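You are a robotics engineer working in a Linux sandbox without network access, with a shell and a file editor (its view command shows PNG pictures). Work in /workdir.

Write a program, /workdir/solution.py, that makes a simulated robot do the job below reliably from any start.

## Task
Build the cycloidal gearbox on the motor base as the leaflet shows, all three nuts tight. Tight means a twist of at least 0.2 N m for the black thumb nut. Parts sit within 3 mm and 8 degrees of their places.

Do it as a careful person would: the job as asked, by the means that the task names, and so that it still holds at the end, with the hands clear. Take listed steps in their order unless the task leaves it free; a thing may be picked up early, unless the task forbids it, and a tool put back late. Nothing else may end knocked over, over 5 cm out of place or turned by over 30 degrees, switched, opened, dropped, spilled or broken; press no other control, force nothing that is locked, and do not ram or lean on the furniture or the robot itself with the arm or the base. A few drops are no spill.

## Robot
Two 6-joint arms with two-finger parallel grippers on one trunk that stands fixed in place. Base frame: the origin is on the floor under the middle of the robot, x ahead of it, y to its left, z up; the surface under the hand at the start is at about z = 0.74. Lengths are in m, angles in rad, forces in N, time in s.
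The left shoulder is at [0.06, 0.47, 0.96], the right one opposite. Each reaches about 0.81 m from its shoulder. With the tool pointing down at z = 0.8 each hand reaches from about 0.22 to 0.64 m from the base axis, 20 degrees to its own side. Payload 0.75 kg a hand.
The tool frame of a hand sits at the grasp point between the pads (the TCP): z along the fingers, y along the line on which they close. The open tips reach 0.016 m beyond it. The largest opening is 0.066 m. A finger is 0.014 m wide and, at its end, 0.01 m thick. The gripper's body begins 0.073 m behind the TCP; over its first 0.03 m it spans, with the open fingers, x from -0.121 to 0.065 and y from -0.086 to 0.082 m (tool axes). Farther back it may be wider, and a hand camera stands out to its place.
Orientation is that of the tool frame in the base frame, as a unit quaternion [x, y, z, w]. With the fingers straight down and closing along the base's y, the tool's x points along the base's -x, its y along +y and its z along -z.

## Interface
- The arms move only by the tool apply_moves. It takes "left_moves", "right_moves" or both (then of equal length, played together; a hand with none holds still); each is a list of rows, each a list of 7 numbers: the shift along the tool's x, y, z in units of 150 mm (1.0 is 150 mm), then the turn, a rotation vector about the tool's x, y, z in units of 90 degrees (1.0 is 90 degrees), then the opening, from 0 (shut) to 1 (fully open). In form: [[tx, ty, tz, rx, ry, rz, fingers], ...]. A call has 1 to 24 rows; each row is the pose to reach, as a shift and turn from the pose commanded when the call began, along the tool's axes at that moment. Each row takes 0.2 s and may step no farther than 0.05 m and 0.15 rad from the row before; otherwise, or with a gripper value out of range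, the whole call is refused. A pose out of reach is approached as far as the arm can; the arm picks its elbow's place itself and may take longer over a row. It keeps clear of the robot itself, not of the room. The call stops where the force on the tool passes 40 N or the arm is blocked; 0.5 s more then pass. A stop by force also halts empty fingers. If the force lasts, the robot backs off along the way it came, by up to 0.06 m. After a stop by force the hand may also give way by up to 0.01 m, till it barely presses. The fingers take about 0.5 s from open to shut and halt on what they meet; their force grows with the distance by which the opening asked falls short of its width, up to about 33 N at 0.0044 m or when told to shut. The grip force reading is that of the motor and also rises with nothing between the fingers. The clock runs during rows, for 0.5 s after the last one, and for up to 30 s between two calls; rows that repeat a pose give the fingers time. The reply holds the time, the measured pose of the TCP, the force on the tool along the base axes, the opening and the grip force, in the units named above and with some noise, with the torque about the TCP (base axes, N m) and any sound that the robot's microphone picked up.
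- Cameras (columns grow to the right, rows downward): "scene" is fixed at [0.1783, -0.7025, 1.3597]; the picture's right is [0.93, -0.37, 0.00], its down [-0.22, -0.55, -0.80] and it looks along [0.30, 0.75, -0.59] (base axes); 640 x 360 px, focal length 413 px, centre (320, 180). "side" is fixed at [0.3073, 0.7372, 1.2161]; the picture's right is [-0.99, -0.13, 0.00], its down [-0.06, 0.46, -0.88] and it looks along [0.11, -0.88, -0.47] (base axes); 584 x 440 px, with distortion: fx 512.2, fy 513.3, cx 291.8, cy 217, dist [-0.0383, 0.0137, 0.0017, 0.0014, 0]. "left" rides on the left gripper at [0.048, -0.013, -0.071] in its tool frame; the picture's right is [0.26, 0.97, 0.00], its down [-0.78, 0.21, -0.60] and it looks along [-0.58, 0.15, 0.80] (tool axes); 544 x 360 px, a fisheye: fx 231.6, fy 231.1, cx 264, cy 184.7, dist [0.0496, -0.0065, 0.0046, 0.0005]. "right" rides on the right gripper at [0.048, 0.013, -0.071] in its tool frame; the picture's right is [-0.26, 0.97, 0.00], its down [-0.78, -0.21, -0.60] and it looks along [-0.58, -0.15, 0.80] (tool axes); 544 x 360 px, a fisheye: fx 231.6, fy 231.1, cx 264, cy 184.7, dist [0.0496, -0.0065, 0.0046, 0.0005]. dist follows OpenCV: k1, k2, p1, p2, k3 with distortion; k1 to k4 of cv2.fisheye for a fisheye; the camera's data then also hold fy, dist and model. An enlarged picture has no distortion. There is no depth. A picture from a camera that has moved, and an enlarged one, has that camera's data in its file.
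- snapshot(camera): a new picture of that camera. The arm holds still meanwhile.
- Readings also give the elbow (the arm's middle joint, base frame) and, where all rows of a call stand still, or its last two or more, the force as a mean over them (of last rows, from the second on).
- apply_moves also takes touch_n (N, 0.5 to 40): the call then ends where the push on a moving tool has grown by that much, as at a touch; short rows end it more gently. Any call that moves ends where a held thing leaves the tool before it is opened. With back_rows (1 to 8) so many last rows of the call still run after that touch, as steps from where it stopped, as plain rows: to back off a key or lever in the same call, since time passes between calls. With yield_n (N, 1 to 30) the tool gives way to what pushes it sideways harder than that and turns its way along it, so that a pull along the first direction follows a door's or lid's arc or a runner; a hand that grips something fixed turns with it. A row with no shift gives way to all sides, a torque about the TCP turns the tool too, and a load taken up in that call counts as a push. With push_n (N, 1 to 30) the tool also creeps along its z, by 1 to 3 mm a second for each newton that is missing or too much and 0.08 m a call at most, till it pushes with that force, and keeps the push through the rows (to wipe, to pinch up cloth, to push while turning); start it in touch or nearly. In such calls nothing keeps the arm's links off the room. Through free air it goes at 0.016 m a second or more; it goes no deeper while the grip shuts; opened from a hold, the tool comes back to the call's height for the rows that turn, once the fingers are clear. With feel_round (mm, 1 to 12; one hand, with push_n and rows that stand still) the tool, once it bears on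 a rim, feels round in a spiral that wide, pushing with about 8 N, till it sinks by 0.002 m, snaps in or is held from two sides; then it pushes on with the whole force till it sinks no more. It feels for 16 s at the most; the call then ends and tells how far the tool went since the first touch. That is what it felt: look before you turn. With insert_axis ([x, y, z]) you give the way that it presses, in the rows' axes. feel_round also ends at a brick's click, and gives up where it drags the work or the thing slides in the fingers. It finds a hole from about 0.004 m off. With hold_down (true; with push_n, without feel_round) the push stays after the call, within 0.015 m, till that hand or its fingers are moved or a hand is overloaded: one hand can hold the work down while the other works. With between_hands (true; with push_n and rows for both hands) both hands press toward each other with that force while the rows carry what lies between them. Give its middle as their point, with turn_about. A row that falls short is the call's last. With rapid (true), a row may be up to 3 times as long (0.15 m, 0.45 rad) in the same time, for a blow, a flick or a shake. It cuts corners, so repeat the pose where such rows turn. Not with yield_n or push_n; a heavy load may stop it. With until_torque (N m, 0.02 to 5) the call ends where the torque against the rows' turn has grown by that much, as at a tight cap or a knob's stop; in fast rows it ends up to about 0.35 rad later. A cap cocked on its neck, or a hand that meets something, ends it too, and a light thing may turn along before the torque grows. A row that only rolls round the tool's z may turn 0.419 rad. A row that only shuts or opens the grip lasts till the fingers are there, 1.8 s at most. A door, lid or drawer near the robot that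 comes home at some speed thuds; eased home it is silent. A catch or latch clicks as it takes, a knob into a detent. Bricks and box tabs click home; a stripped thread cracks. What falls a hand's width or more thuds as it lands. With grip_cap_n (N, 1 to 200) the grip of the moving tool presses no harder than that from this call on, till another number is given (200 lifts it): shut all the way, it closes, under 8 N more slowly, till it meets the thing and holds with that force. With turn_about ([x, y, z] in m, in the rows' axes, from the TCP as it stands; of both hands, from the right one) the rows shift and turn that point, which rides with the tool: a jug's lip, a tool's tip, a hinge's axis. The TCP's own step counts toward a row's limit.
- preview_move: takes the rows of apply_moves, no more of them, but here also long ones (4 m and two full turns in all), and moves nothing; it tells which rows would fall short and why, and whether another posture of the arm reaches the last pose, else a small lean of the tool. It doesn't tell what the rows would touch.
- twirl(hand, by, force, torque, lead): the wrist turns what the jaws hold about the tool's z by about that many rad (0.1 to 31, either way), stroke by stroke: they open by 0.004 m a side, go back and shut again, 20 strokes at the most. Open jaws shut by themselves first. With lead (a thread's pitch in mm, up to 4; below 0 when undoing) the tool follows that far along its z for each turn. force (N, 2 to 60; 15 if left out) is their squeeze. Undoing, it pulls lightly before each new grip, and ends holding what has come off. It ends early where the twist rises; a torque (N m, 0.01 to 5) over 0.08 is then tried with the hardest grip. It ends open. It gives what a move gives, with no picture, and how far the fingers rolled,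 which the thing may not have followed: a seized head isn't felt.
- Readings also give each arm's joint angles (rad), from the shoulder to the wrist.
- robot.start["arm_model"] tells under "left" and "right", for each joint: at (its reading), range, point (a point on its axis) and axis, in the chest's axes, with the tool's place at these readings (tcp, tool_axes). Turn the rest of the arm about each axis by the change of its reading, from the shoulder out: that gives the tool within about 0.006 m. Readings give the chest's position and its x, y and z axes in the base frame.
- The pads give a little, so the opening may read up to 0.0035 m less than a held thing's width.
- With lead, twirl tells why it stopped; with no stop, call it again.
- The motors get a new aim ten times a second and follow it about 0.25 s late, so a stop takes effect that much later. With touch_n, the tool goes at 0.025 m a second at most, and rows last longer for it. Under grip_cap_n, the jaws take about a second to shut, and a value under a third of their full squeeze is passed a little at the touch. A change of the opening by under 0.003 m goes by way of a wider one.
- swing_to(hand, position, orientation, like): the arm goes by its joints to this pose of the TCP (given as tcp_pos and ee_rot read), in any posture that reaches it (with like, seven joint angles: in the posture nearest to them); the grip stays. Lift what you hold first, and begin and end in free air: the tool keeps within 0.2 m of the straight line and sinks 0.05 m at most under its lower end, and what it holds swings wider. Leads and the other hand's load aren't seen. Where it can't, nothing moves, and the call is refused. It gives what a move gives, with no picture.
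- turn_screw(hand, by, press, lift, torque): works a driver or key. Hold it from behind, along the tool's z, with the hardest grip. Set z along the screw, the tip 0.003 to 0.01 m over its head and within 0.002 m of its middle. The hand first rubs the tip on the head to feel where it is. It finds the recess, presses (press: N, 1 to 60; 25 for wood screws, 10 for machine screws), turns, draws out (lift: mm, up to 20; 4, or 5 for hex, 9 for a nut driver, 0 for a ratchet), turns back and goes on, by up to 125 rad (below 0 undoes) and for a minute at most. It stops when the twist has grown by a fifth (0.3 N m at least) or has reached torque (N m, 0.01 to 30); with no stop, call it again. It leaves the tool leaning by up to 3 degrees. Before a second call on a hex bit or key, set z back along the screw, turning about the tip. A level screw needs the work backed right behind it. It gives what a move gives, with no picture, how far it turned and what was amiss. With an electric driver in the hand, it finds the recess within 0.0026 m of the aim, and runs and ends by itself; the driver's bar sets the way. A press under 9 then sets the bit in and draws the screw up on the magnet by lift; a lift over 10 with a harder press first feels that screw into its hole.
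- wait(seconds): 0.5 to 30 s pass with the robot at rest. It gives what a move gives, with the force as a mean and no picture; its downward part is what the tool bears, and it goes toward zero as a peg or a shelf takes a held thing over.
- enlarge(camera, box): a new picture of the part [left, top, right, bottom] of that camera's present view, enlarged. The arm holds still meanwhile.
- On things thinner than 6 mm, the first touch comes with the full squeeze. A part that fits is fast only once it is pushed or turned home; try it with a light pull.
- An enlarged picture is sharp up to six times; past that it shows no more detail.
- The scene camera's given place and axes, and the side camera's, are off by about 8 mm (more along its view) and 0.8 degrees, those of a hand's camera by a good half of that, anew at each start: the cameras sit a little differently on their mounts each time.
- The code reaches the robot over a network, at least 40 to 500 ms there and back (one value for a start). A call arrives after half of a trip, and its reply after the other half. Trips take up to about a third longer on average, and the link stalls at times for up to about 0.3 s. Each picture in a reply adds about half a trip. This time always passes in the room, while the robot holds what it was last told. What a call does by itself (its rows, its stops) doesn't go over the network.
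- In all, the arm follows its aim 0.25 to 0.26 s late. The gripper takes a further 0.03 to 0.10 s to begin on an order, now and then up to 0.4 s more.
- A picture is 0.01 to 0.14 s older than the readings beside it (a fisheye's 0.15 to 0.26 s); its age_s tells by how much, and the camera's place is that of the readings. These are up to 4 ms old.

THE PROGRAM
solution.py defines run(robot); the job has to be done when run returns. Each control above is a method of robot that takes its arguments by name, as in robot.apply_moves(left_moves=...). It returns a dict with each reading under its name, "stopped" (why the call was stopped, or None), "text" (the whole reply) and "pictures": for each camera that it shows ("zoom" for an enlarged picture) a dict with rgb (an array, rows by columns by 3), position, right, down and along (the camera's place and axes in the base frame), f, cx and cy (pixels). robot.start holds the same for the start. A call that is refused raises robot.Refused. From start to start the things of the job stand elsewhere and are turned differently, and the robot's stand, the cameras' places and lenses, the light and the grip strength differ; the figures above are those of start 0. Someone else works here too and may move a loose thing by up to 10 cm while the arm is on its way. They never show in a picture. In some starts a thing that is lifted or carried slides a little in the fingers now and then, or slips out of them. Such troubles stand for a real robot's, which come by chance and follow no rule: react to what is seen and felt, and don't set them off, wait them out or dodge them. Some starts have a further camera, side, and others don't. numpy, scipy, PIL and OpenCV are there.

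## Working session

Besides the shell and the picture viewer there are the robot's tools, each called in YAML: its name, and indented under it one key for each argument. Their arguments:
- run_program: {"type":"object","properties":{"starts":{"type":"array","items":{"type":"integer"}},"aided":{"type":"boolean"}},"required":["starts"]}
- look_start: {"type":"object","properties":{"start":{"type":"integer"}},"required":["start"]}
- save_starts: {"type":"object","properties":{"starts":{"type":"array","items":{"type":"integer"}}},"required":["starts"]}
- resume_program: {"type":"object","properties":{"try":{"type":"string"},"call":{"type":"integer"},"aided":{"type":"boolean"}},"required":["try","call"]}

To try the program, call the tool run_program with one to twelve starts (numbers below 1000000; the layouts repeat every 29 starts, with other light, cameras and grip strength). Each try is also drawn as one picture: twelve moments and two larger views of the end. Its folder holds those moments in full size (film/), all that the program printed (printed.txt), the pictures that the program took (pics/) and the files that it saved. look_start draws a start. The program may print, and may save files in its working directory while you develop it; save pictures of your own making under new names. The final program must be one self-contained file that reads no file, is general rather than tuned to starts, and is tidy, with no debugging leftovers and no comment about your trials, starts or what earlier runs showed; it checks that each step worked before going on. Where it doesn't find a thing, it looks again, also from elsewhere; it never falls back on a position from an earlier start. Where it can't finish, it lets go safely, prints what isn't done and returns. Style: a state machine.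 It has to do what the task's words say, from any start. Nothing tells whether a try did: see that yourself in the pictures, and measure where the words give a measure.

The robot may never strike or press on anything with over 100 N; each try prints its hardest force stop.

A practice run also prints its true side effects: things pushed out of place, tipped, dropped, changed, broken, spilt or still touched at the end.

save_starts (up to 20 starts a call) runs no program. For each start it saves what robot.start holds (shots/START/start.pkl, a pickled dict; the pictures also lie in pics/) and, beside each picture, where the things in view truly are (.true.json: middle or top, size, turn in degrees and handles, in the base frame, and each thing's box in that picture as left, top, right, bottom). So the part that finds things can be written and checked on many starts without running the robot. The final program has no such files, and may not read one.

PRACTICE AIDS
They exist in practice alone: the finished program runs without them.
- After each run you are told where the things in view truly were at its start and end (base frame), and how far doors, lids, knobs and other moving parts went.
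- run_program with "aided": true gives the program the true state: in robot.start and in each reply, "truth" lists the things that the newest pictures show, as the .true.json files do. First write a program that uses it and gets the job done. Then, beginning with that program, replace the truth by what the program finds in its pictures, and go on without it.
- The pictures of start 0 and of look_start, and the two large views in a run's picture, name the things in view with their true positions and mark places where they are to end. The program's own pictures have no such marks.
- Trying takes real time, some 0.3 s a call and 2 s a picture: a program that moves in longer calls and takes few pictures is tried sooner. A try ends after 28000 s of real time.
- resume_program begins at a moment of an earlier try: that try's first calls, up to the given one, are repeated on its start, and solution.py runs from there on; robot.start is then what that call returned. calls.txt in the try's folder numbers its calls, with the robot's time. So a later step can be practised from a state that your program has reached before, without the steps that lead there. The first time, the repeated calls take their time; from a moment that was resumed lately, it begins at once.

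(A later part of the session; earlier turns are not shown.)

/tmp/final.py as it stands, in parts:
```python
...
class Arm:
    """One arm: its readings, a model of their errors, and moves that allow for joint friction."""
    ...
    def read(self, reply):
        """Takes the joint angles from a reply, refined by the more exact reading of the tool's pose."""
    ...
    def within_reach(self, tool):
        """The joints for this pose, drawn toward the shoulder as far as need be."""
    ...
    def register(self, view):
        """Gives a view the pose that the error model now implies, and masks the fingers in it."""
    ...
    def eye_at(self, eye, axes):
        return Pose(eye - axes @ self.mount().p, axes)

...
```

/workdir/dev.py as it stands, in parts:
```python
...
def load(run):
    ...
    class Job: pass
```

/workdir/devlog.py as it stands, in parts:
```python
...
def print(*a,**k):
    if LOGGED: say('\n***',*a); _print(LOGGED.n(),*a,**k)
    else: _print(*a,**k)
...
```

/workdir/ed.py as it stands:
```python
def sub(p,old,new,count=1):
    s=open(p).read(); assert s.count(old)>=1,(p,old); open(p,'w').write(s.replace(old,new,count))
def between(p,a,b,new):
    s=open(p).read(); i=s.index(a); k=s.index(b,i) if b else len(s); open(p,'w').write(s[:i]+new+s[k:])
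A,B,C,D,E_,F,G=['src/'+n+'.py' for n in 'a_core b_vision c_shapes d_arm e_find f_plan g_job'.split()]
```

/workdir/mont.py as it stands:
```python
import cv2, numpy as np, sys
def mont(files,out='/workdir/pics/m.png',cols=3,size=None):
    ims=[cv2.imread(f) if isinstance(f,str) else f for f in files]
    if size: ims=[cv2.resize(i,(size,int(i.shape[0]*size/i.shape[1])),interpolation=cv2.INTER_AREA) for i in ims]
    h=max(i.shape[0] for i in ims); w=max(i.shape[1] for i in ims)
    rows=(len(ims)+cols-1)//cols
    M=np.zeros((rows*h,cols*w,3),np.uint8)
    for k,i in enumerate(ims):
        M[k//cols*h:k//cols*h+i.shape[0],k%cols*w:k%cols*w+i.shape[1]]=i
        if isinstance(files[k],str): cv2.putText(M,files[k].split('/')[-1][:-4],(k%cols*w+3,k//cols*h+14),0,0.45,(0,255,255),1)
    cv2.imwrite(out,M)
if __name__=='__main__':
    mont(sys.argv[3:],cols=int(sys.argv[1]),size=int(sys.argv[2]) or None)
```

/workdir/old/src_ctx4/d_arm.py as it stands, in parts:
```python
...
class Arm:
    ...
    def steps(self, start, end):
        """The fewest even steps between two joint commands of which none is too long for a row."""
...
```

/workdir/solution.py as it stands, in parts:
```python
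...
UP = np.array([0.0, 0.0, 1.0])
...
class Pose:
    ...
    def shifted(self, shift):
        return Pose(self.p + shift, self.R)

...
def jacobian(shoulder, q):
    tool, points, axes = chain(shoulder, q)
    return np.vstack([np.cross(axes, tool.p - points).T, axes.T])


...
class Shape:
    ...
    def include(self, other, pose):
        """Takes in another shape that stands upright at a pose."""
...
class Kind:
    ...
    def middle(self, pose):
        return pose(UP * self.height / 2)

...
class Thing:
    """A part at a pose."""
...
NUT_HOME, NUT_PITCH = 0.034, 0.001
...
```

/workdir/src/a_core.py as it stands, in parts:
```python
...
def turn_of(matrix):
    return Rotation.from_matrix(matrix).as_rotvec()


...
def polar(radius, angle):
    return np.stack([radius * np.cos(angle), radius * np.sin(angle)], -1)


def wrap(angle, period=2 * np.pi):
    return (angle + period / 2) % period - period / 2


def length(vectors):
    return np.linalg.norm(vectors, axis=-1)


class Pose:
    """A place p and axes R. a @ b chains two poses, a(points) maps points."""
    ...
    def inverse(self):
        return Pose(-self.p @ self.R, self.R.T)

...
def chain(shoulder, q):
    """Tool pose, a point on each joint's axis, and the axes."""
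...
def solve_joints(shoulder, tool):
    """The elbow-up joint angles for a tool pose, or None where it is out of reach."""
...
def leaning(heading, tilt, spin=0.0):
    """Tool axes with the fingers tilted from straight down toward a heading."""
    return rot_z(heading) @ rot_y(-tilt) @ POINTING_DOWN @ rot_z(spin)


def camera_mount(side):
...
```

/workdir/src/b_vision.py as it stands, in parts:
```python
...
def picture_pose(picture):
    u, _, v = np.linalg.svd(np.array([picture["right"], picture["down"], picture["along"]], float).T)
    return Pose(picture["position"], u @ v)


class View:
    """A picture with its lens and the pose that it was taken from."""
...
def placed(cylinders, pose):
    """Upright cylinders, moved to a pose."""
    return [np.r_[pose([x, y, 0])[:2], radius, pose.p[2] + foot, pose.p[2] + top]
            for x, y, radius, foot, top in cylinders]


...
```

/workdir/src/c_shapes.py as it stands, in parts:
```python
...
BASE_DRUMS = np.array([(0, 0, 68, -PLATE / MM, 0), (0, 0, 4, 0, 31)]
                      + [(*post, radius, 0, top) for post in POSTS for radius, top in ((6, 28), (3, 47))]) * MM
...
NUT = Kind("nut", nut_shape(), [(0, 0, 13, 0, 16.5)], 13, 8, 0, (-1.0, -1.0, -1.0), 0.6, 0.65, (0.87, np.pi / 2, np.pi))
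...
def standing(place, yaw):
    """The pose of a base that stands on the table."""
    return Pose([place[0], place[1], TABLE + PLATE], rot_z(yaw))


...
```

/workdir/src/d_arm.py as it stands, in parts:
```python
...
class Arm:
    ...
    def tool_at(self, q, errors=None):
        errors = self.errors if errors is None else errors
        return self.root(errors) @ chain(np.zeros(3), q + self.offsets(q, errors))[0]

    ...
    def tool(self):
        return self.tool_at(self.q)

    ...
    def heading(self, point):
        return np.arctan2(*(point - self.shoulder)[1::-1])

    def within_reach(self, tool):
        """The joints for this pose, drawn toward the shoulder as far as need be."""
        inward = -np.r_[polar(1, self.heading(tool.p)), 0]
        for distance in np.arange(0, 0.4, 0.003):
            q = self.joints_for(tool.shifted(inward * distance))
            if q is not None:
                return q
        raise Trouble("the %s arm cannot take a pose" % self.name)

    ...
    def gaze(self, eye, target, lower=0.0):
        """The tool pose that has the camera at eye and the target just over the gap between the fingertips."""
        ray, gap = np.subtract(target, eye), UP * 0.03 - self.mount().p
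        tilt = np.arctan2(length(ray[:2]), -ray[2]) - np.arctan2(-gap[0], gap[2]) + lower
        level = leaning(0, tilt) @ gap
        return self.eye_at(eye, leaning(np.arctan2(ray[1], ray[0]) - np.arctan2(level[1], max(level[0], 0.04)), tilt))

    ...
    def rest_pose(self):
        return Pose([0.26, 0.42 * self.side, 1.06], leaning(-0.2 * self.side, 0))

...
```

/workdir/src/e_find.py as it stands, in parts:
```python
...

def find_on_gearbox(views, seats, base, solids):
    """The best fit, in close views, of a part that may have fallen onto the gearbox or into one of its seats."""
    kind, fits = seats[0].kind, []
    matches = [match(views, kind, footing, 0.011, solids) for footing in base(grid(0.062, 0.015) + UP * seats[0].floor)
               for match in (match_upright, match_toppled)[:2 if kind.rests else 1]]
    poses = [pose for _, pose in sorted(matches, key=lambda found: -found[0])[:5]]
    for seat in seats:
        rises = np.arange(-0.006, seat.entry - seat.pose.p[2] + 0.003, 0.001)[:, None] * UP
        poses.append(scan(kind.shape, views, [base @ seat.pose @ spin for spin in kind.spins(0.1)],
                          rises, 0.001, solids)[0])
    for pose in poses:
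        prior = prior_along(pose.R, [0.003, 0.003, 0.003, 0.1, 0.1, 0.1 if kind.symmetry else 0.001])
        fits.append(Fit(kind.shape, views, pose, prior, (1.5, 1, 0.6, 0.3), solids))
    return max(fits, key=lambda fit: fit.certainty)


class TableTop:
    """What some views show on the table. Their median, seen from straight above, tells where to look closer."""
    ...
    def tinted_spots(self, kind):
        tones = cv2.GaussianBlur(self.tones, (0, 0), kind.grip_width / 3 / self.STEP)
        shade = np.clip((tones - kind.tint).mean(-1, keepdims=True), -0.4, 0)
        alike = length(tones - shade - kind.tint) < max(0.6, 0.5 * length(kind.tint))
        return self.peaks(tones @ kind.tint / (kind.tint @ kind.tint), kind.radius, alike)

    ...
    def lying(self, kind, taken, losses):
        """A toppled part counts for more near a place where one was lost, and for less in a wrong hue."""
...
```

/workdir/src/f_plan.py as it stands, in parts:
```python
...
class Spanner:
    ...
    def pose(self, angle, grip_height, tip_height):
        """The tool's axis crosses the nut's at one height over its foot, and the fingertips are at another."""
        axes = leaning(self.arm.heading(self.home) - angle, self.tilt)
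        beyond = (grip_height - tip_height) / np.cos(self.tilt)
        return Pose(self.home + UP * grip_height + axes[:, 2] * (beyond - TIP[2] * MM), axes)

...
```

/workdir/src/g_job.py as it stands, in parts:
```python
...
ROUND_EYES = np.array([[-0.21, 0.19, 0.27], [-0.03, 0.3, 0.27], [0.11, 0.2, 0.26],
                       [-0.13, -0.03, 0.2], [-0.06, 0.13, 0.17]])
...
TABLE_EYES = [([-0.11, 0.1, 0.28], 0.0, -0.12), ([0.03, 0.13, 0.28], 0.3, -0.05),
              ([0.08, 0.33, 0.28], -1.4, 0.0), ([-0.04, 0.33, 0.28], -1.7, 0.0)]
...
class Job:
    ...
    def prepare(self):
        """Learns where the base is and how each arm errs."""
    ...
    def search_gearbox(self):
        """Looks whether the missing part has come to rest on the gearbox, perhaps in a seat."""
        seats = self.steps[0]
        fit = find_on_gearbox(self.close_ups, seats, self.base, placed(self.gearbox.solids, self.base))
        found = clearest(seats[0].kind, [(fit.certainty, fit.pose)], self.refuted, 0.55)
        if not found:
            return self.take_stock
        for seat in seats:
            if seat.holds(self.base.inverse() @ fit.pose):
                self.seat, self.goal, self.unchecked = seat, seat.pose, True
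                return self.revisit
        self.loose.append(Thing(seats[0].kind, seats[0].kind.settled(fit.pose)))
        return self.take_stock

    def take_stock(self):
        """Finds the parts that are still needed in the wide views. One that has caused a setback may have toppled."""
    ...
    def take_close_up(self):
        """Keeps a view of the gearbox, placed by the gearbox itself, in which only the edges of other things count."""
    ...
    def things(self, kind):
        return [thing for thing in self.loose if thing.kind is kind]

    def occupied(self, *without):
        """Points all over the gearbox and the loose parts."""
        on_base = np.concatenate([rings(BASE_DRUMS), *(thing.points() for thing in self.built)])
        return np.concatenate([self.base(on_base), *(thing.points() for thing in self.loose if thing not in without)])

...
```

View /tmp/s32b.png

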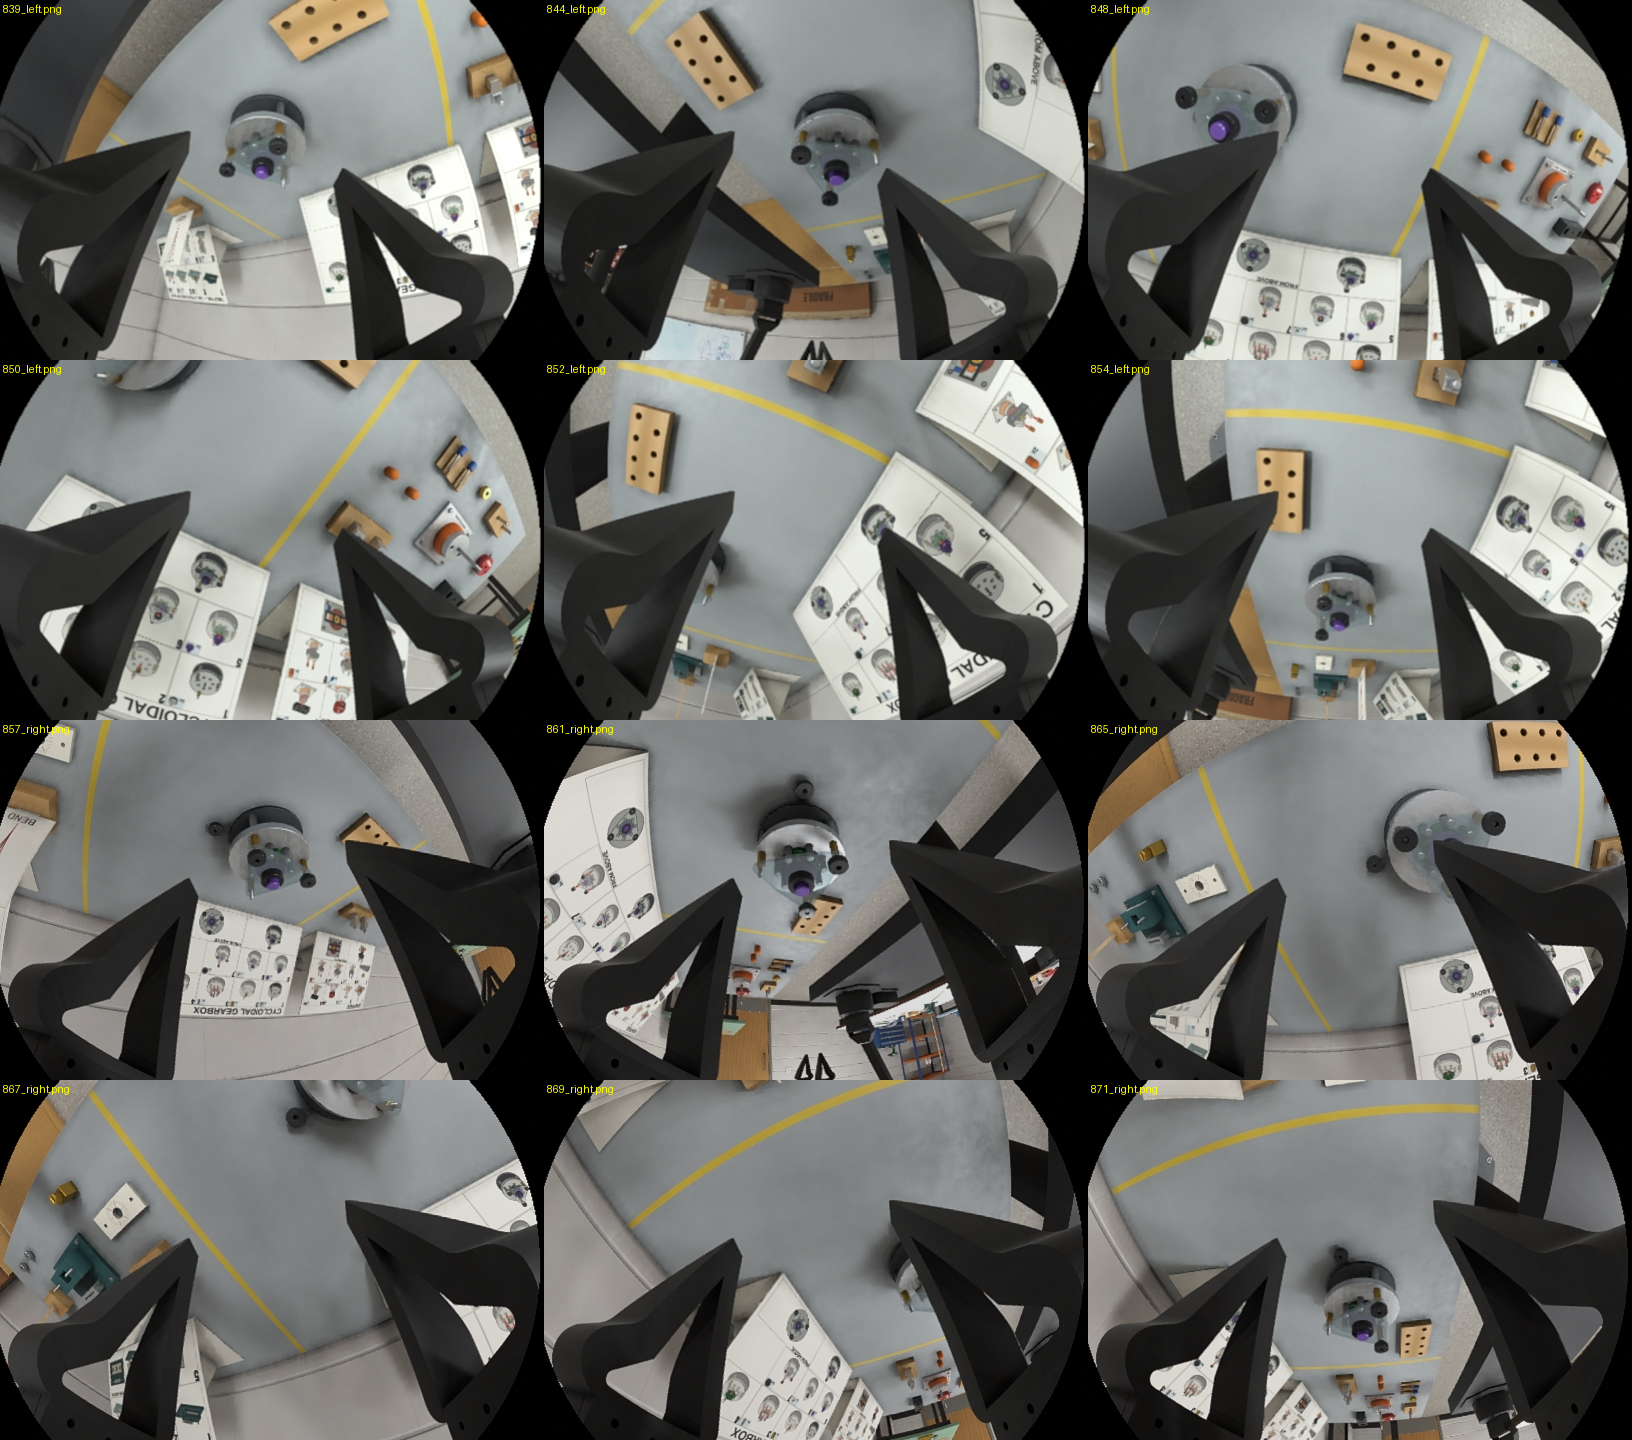

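```bash
cd /workdir; cat > rp.py <<'E'
import json,sys
exec(open('dev.py').read())
D=sys.argv[1] if len(sys.argv)>1 else 'runs/050_start32'
fs=sorted(glob.glob(D+'/pics/*.png'),key=lambda f:int(os.path.basename(f).split('_')[0]))
def P(f):
    p=json.load(open(f[:-4]+'.json')); p['rgb']=cv2.imread(f)[:,:,::-1]; return p
num=lambda f:int(os.path.basename(f).split('_')[0])
start=pickle.load(open(glob.glob('shots/*/start.pkl')[0],'rb'))
for s in('left','right'): start['pictures'][s]=P(D+'/pics/000_%s.png'%s)
class R: pass
R.start=start
job=Job(R)
pics=[f for f in fs if num(f)>0]
wide=[(np.array(json.load(open(f[:-4]+'.json'))['position']),f) for f in pics if 'zoom' not in f]
cursor=[0]
def joints(arm,f):
    p=json.load(open(f[:-4]+'.json'))
    if 'zoom' in f:
        g=min(wide,key=lambda w:length(w[0]-p['position'])+1e-7*abs(num(w[1])-num(f)))[1]; p=json.load(open(g[:-4]+'.json'))
    return solve_joints(arm.shoulder,picture_pose(p)@camera_mount(arm.side).inverse())
def view_of(arm,f):
    picture=P(f); arm.q=wrap(joints(arm,f)); arm.width=0.066
    view=View(picture,Pose()); view.q,view.width=arm.q,arm.width
    view.turn=turn_of((chain(arm.shoulder,arm.q)[0]@camera_mount(arm.side)).R.T@picture_pose(picture).R)
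    return arm.register(view)
def photograph(arm,*balls):
    f=pics[cursor[0]]; cursor[0]+=1
    assert ('zoom' in f)==bool(balls),f
    return view_of(arm,f)
Arm.photograph=photograph
Arm.visit=Arm.swing=lambda *a,**k:None
if os.path.exists('/tmp/cal.pkl'):
    errs,b,st=pickle.load(open('/tmp/cal.pkl','rb'))
    for a,e in zip(job.arms,errs): a.errors=e
    job.base=Pose(*b); job.station=st
else:
    job.prepare(); job.take_stock()
    print(job.base.p,job.base.yaw,[(t.kind.name,t.pose.p) for t in job.things(NUT)])
    pickle.dump(([a.errors for a in job.arms],(job.base.p,job.base.R),job.station),open('/tmp/cal.pkl','wb'))
E
rm -f /tmp/cal.pkl; time python3 rp.py; ls runs/050_start32/pics | grep -v zoom | grep png | sort -n | tr '\n' ' '; cat runs/050_start32/pics/1112_left.json
```

```text
[ 0.4493 -0.0202  0.804 ] 0.0038566518009030713 [('nut', array([ 0.3428, -0.0517,  0.74  ])), ('nut', array([ 0.5168, -0.1797,  0.74  ])), ('nut', array([ 0.5643, -0.1272,  0.74  ]))]
000_left.png 000_right.png 000_scene.png 000_side.png 006_right.png 011_right.png 015_right.png 019_right.png 024_right.png 028_right.png 032_right.png 034_right.png 037_right.png 039_right.png 044_left.png 050_left.png 054_left.png 058_left.png 063_left.png 067_left.png 071_left.png 073_left.png 076_left.png 078_left.png 288_left.png 294_left.png 298_left.png 300_left.png 302_left.png 304_left.png 309_right.png 313_right.png 317_right.png 319_right.png 321_right.png 323_right.png 417_right.png 422_right.png 426_right.png 429_right.png 431_right.png 433_right.png 436_left.png 440_left.png 444_left.png 446_left.png 448_left.png 450_left.png 839_left.png 844_left.png 848_left.png 850_left.png 852_left.png 854_left.png 857_right.png 861_right.png 865_right.png 867_right.png 869_right.png 871_right.png 885_right.png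 890_right.png 894_right.png 896_right.png 898_right.png 900_right.png 904_left.png 908_left.png 912_left.png 914_left.png 916_left.png 918_left.png 935_right.png 940_right.png 944_right.png 946_right.png 948_right.png 950_right.png 953_left.png 957_left.png 961_left.png 963_left.png 965_left.png 968_left.png 983_right.png 988_right.png 992_right.png 994_right.png 997_right.png 999_right.png 1003_left.png 1007_left.png 1011_left.png 1013_left.png 1015_left.png 1017_left.png 1033_right.png 1038_right.png 1042_right.png 1044_right.png 1047_right.png 1049_right.png 1052_left.png 1056_left.png 1060_left.png 1062_left.png 1064_left.png 1066_left.png 1083_right.png 1089_right.png 1093_right.png 1095_right.png 1097_right.png 1099_right.png 1102_left.png 1106_left.png 1110_left.png 1112_left.png {"position": [0.4712, 0.1296, 1.075], "right": [-0.5048, 0.8632, -0.0058], "down": [0.6909, 0.4079, 0.5969], "along": [0.5177, 0.2973, -0.8023], "f": 231.6, "cx": 264.0, "cy": 184.7, "fy": 231.1, "dist": [0.0496, -0.0065, 0.0046, 0.0005], "model": "fisheye", "age_s": 0.215}real	0m57.796s
user	1m0.866s
sys	0m1.940s
```

View /workdir/runs/050_start32/film/11_2388s.png

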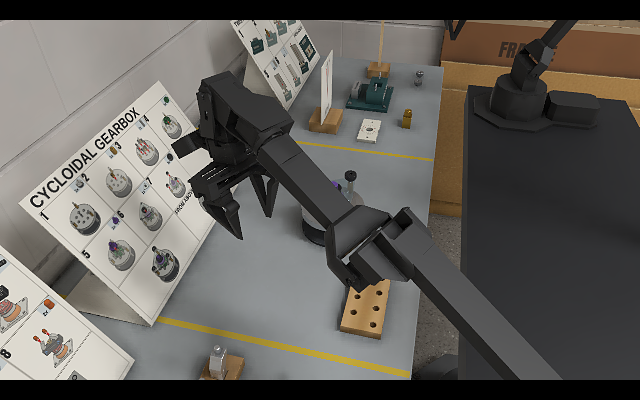

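```bash
cd /workdir; cat > rp2.py <<'E'
exec(open('rp.py').read())
arms={a.name:a for a in job.arms}
def side(f): return arms['left' if 'left' in f else 'right']
for f in pics:
    if 'zoom' not in f and 'left' in f and (num(f)>830 or num(f)<80): print(num(f),wrap(joints(side(f),f)).round(2))
a=arms['left']
for n in range(0,12):
    mid=job.station+np.r_[polar(0.025,2.4*n),0]
    print(n,[ (a.within_reach(a.eye_at(mid+np.multiply(eye,[1,a.side,1]),leaning(h*a.side,t)))[2].round(2)) for eye,h,t in TABLE_EYES])
for lo,hi in((417,450),(839,871),(885,918),(935,968)):
    views=[view_of(side(f),f) for f in pics if 'zoom' not in f and lo<=num(f)<=hi]
    top=TableTop(views,job.station,placed(BASE_DRUMS,job.base))
    job.loose=[]
    taken=job.occupied()
    sp=top.tinted_spots(NUT)
    print(lo,[(s[:2].round(3),length(taken[:,:2]-s[:2]).min().round(3)) for s in sp[:8]])
    print('  ',[(round(c,2),p.p[:2].round(3)) for c,p in top.standing(NUT,taken)])
    print('  L',[(round(c,2),p.p[:2].round(3)) for c,p in top.lying(NUT,taken,[])])
    cv2.imwrite('/tmp/top%d.png'%lo,cv2.resize(np.clip(128+top.tones*90,0,255).astype(np.uint8)[:,:,::-1],None,fx=2,fy=2))
cv2.imwrite('/tmp/tops.png',np.vstack([np.hstack([cv2.imread('/tmp/top%d.png'%lo) for lo in r]) for r in((417,839),(885,935))]))
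E
time python3 rp2.py
```

```text
44 [-1.25  0.23  1.34  0.33  1.28 -0.88]
50 [-1.02 -0.03  1.76  0.08  1.02 -0.09]
54 [-0.49  0.2   1.46 -0.31  1.29  1.25]
58 [-0.58  0.87  0.4  -0.21  1.86  1.65]
63 [-1.07  0.99  0.34  0.13  1.69 -1.01]
67 [-0.85  0.59  1.19 -0.08  1.11  0.56]
71 [-0.86  0.56  0.92 -0.05  1.69 -0.83]
73 [-0.64  0.87  0.36 -0.    1.9  -0.92]
76 [-0.43  0.71  0.64  0.04  1.74  1.02]
78 [-0.57  0.18  1.48  0.04  1.42  1.17]
839 [-1.02 -0.03  1.76  0.07  1.02 -0.08]
844 [-0.58  0.85  0.41 -0.22  1.85  1.64]
848 [-0.81  0.55  0.94 -0.05  1.68 -0.78]
850 [-0.6   0.84  0.41 -0.    1.88 -0.87]
852 [-0.38  0.78  0.51  0.04  1.8   1.06]
854 [-0.5   0.19  1.46  0.04  1.42  1.23]
904 [-1.02 -0.02  1.76  0.07  1.02 -0.08]
908 [-0.58  0.86  0.41 -0.23  1.86  1.63]
912 [-0.9   0.51  1.01 -0.06  1.64 -0.87]
914 [-0.67  0.88  0.36 -0.    1.9  -0.95]
916 [-0.45  0.58  0.87  0.04  1.64  0.98]
918 [-0.61  0.13  1.56  0.04  1.4   1.13]
953 [-1.02 -0.02  1.77  0.06  1.01 -0.08]
957 [-0.58  0.9   0.36 -0.23  1.88  1.63]
961 [-0.84  0.72  0.65 -0.06  1.8  -0.82]
963 [-0.64  0.83  0.46 -0.01  1.85 -0.92]
965 [-0.43  0.9   0.35  0.04  1.88  1.01]
968 [-0.56  0.29  1.35  0.03  1.46  1.18]
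1003 [-1.02 -0.03  1.77  0.06  1.01 -0.07]
1007 [-0.58  0.9   0.35 -0.23  1.89  1.63]
1011 [-0.83  0.47  1.08 -0.06  1.62 -0.79]
1013 [-0.61  0.86  0.41 -0.01  1.89 -0.89]
1015 [-0.39  0.62  0.81  0.04  1.67  1.05]
1017 [-0.52  0.13  1.56  0.04  1.4   1.22]
1052 [-1.02 -0.02  1.78  0.06  1.01 -0.07]
1056 [-0.58  0.87  0.43 -0.22  1.85  1.65]
1060 [-0.9   0.64  0.81 -0.06  1.73 -0.87]
1062 [-0.68  0.85  0.43 -0.01  1.87 -0.96]
1064 [-0.47  0.72  0.66  0.04  1.73  0.97]
1066 [-0.62  0.21  1.47  0.04  1.43  1.12]
1102 [-1.02 -0.02  1.78  0.06  1.01 -0.07]
1106 [-0.58  0.87  0.43 -0.22  1.85  1.64]
1110 [-0.81  0.64  0.82 -0.05  1.73 -0.78]
1112 [-0.61  0.87  0.37 -0.    1.89 -0.88]
0 [np.float64(0.74), np.float64(0.4), np.float64(0.4), np.float64(1.37)]
1 [np.float64(1.11), np.float64(0.41), np.float64(0.89), np.float64(1.59)]
2 [np.float64(0.71), np.float64(0.43), np.float64(0.36), np.float64(1.41)]
3 [np.float64(0.95), np.float64(0.43), np.float64(0.51), np.float64(1.46)]
4 [np.float64(1.02), np.float64(0.35), np.float64(0.86), np.float64(1.56)]
5 [np.float64(0.66), np.float64(0.34), np.float64(0.34), np.float64(1.35)]
6 [np.float64(1.09), np.float64(0.42), np.float64(0.81), np.float64(1.56)]
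7 [np.float64(0.83), np.float64(0.34), np.float64(0.65), np.float64(1.47)]
8 [np.float64(0.82), np.float64(0.4), np.float64(0.35), np.float64(1.4)]
9 [np.float64(1.09), np.float64(0.39), np.float64(0.9), np.float64(1.59)]
10 [np.float64(0.66), np.float64(0.34), np.float64(0.33), np.float64(1.38)]
11 [np.float64(1.01), np.float64(0.42), np.float64(0.65), np.float64(1.5)]
417 [(array([ 0.344, -0.053]), np.float64(0.042)), (array([ 0.566, -0.129]), np.float64(0.092)), (array([ 0.474, -0.101]), np.float64(0.017)), (array([ 0.522, -0.053]), np.float64(0.012))]
   [(np.float64(1.26), array([ 0.343, -0.052])), (np.float64(1.34), array([ 0.565, -0.128])), (np.float64(0.75), array([ 0.474, -0.109])), (np.float64(-0.04), array([ 0.53 , -0.056]))]
  L [(np.float64(0.26), array([0.312, 0.225])), (np.float64(0.23), array([0.313, 0.189])), (np.float64(0.29), array([0.351, 0.206])), (np.float64(0.4), array([0.427, 0.367])), (np.float64(0.23), array([0.314, 0.152])), (np.float64(0.45), array([ 0.259, -0.16 ])), (np.float64(0.25), array([0.351, 0.134])), (np.float64(0.25), array([0.25 , 0.123])), (np.float64(0.29), array([0.351, 0.17 ])), (np.float64(0.25), array([0.314, 0.116])), (np.float64(1.3), array([ 0.343, -0.052])), (np.float64(1.42), array([ 0.565, -0.128])), (np.float64(0.26), array([0.384, 0.226])), (np.float64(0.35), array([0.251, 0.096])), (np.float64(0.12), array([ 0.715, -0.114])), (np.float64(0.35), array([0.383, 0.113])), (np.float64(0.42), array([0.516, 0.328]))]
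839 [(array([ 0.474, -0.103]), np.float64(0.019)), (array([0.376, 0.131]), np.float64(0.1)), (array([0.574, 0.359]), np.float64(0.331))]
   [(np.float64(1.03), array([ 0.476, -0.111])), (np.float64(0.04), array([0.379, 0.123])), (np.float64(0.14), array([0.567, 0.356]))]
  L [(np.float64(0.26), array([0.312, 0.226])), (np.float64(0.26), array([0.313, 0.19 ])), (np.float64(0.26), array([0.313, 0.152])), (np.float64(0.27), array([0.313, 0.116])), (np.float64(0.31), array([0.351, 0.207])), (np.float64(0.3), array([0.421, 0.372])), (np.float64(0.29), array([0.351, 0.135])), (np.float64(0.28), array([0.351, 0.171])), (np.float64(0.12), array([0.26 , 0.123])), (np.float64(0.31), array([ 0.252, -0.149])), (np.float64(0.35), array([0.367, 0.222])), (np.float64(0.33), array([ 0.477, -0.122])), (np.float64(0.37), array([0.248, 0.11 ])), (np.float64(0.22), array([0.518, 0.332])), (np.float64(-0.01), array([ 0.71 , -0.117])), (np.float64(0.33), array([0.366, 0.116])), (np.float64(0.09), array([0.445, 0.059]))]
885 [(array([ 0.472, -0.101]), np.float64(0.017))]
   [(np.float64(0.7), array([ 0.475, -0.109]))]
  L [(np.float64(0.22), array([0.312, 0.226])), (np.float64(0.25), array([0.312, 0.19 ])), (np.float64(0.24), array([0.313, 0.153])), (np.float64(0.25), array([0.351, 0.207])), (np.float64(0.33), array([0.43 , 0.369])), (np.float64(0.26), array([0.313, 0.117])), (np.float64(0.27), array([0.351, 0.135])), (np.float64(0.22), array([0.35 , 0.171])), (np.float64(0.22), array([ 0.689, -0.101])), (np.float64(0.35), array([ 0.259, -0.158])), (np.float64(0.19), array([0.249, 0.097])), (np.float64(0.09), array([0.258, 0.124])), (np.float64(0.4), array([ 0.484, -0.126])), (np.float64(0.21), array([0.521, 0.339])), (np.float64(0.31), array([0.368, 0.219])), (np.float64(0.45), array([ 0.371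, -0.023])), (np.float64(0.22), array([0.714, 0.313]))]
935 [(array([ 0.474, -0.103]), np.float64(0.019)), (array([0.566, 0.371]), np.float64(0.34)), (array([ 0.518, -0.055]), np.float64(0.009))]
   [(np.float64(0.95), array([ 0.476, -0.111])), (np.float64(0.13), array([0.559, 0.374])), (np.float64(-0.13), array([ 0.523, -0.061]))]
  L [(np.float64(0.22), array([0.312, 0.225])), (np.float64(0.36), array([0.427, 0.368])), (np.float64(0.26), array([0.352, 0.206])), (np.float64(0.17), array([0.313, 0.188])), (np.float64(0.15), array([0.314, 0.151])), (np.float64(-0.03), array([0.264, 0.126])), (np.float64(0.36), array([ 0.248, -0.165])), (np.float64(0.34), array([0.351, 0.135])), (np.float64(0.17), array([0.313, 0.116])), (np.float64(0.26), array([0.352, 0.17 ])), (np.float64(0.16), array([0.518, 0.332])), (np.float64(0.32), array([0.366, 0.222])), (np.float64(0.34), array([ 0.476, -0.12 ])), (np.float64(0.17), array([ 0.713, -0.115])), (np.float64(0.33), array([0.253, 0.098])), (np.float64(0.35), array([0.367, 0.114])), (np.float64(0.33), array([ 0.413, -0.104]))]
real	0m51.321s
user	0m50.892s
sys	0m0.555s
```

View /tmp/tops.png

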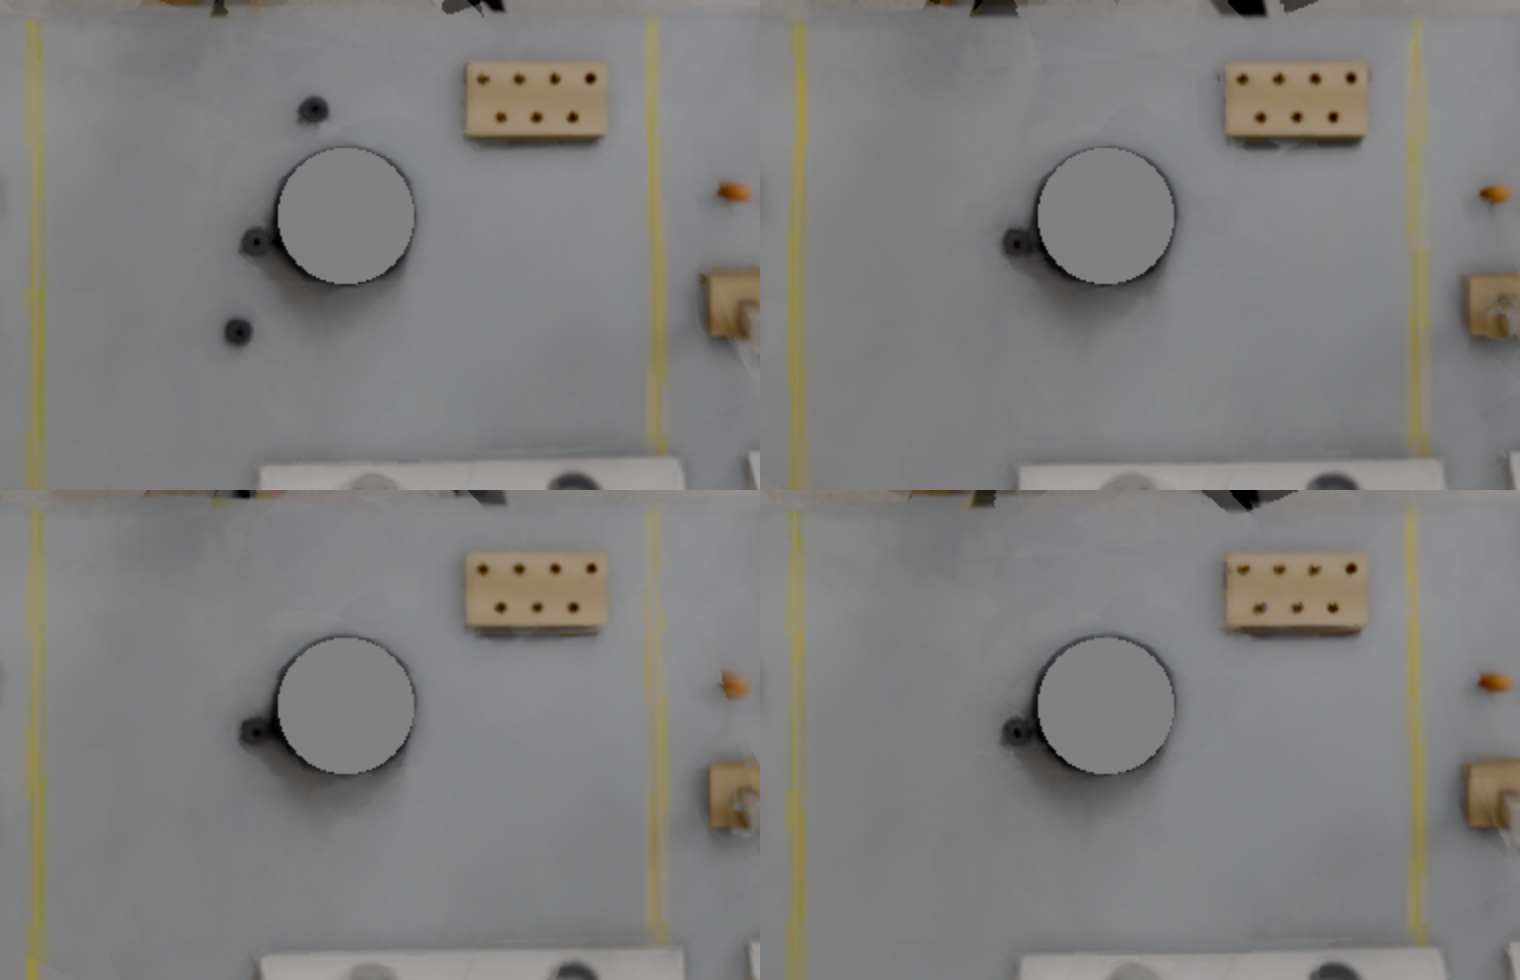

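```bash
cd /workdir; cp -r src old/src_ctx13a; cp solution.py old/solution_050.py; python3 - <<'E'
from ed import *
def rep(path,a,b):
    s=open(path).read(); assert s.count(a)==1,(path,a,s.count(a)); open(path,'w').write(s.replace(a,b))
rep('src/e_find.py','''def find_on_gearbox(views, seats, base, solids):
    """The best fit, in close views, of a part that may have fallen onto the gearbox or into one of its seats."""
    kind, fits = seats[0].kind, []
''','''def find_on_gearbox(views, seats, base, solids, built):
    """The best fit, in close views, of a part that may have fallen onto the gearbox or into one of its free seats."""
    def vacant(pose):
        return all(length(kind.middle(pose) - kind.middle(base @ thing.pose)) > 1.5 * kind.radius
                   for thing in built if thing.kind is kind)

    kind, fits = seats[0].kind, []
''')
rep('src/e_find.py','''key=lambda found: -found[0])[:5]]''','''key=lambda found: -found[0]) if vacant(pose)][:5]''')
rep('src/e_find.py','''    return max(fits, key=lambda fit: fit.certainty)''','''    return max(fits, key=lambda fit: (vacant(fit.pose), fit.certainty))''')
rep('src/g_job.py','''placed(self.gearbox.solids, self.base))
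        found =''','''placed(self.gearbox.solids, self.base), self.built)
        found =''')
rep('src/d_arm.py','''        """The joints for this pose, drawn toward the shoulder as far as need be."""
        inward = -np.r_[polar(1, self.heading(tool.p)), 0]
''','''        """The joints for this pose, drawn toward the shoulder as far as need be.

        In free air the elbow stays well bent, since a stretched arm reads its joints' friction as a large force."""
        inward = -np.r_[polar(1, self.heading(tool.p)), 0]
        least_bend = np.interp(tool.p[2], [0.88, 0.93], [self.LOW[2], 0.58])
''')
rep('src/d_arm.py','''            if q is not None:
                return q
''','''            if q is not None and q[2] > least_bend:
                return q
''')
E
cat src/[a-h]_*.py > solution.py; awk 'length>120' solution.py; diff old/solution_050.py solution.py
cat > rp3.py <<'E'
exec(open('rp.py').read())
arms={a.name:a for a in job.arms}
for a in job.arms:
    m=np.array([1,a.side,1])
    goals=[a.gaze(job.base.p+e*m,job.base.p) for e in ROUND_EYES]+[a.eye_at(job.station+np.multiply(eye,m),leaning(h*a.side,t)) for eye,h,t in TABLE_EYES]+[a.rest_pose()]
    print([(g.p[2].round(2).item(),a.within_reach(g)[2].round(2).item(),round(1000*length(a.tool_at(a.within_reach(g)).p-g.p))) for g in goals])
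a=job.arms[1]
for e in (0.33,0.4,0.58,1.0):
    print(e,np.linalg.svd(jacobian(a.shoulder,np.array([-0.6,0.85,e,0,1.88,-0.9])))[1][-1].round(4))
for step in job.steps[:-1]:
    for s in step: job.built.append(Thing(s.kind,s.pose)); job.gearbox.include(s.kind.shape,s.pose)
seats=job.steps[-1]
free=max(seats,key=lambda s:job.base(s.pose.p)[0])
for s in seats:
    if s is not free:
        p=s.pose.shifted(UP*(NUT_HOME-s.pose.p[2])); job.built.append(Thing(NUT,p)); job.gearbox.include(NUT.shape,p)
byn={num(f):f for f in pics}
job.close_ups=[]
for n,s in((841,'left'),(845,'left'),(858,'right'),(862,'right')):
    job.arm=arms[s]; cursor[0]=pics.index(byn[n]); job.take_close_up()
fit=find_on_gearbox(job.close_ups,[free],job.base,placed(job.gearbox.solids,job.base),job.built)
print(fit.certainty,job.base.inverse()(fit.pose.p),fit.pose.lean,[t.pose.p for t in job.built[-2:]])
E
time python3 rp3.py
```

```text
781c781,783
<         """The joints for this pose, drawn toward the shoulder as far as need be."""
---
>         """The joints for this pose, drawn toward the shoulder as far as need be.
> 
>         In free air the elbow stays well bent, since a stretched arm reads its joints' friction as a large force."""
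782a785
>         least_bend = np.interp(tool.p[2], [0.88, 0.93], [self.LOW[2], 0.58])
785c788
<             if q is not None:
---
>             if q is not None and q[2] > least_bend:
1179,1180c1182,1187
< def find_on_gearbox(views, seats, base, solids):
<     """The best fit, in close views, of a part that may have fallen onto the gearbox or into one of its seats."""
---
> def find_on_gearbox(views, seats, base, solids, built):
>     """The best fit, in close views, of a part that may have fallen onto the gearbox or into one of its free seats."""
>     def vacant(pose):
>         return all(length(kind.middle(pose) - kind.middle(base @ thing.pose)) > 1.5 * kind.radius
>                    for thing in built if thing.kind is kind)
> 
1184c1191
<     poses = [pose for _, pose in sorted(matches, key=lambda found: -found[0])[:5]]
---
>     poses = [pose for _, pose in sorted(matches, key=lambda found: -found[0]) if vacant(pose)][:5]
1192c1199
<     return max(fits, key=lambda fit: fit.certainty)
---
>     return max(fits, key=lambda fit: (vacant(fit.pose), fit.certainty))
1674c1681
<         fit = find_on_gearbox(self.close_ups, seats, self.base, placed(self.gearbox.solids, self.base))
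---
>         fit = find_on_gearbox(self.close_ups, seats, self.base, placed(self.gearbox.solids, self.base), self.built)
[(1.03, 1.91, 0), (1.03, 1.57, 0), (1.01, 0.59, 27), (0.94, 0.82, 0), (0.92, 1.42, 0), (1.01, 1.13, 0), (1.01, 0.61, 15), (1.02, 0.85, 0), (1.02, 1.58, 0), (1.06, 2.06, 0)]
[(1.03, 1.76, 0), (1.03, 1.47, 0), (1.01, 0.63, 51), (0.94, 0.61, 21), (0.92, 1.19, 0), (1.01, 0.91, 0), (1.01, 0.59, 36), (1.02, 0.63, 0), (1.02, 1.48, 0), (1.06, 2.07, 0)]
0.33 0.0163
0.4 0.0247
0.58 0.0463
1.0 0.095
0.38521145665892603 [0.0014 0.0001 0.0336] 0.04165489796104156 [array([-0.029 ,  0.0502,  0.034 ]), array([-0.029 , -0.0502,  0.034 ])]
real	0m52.942s
user	0m52.988s
sys	0m0.552s
```

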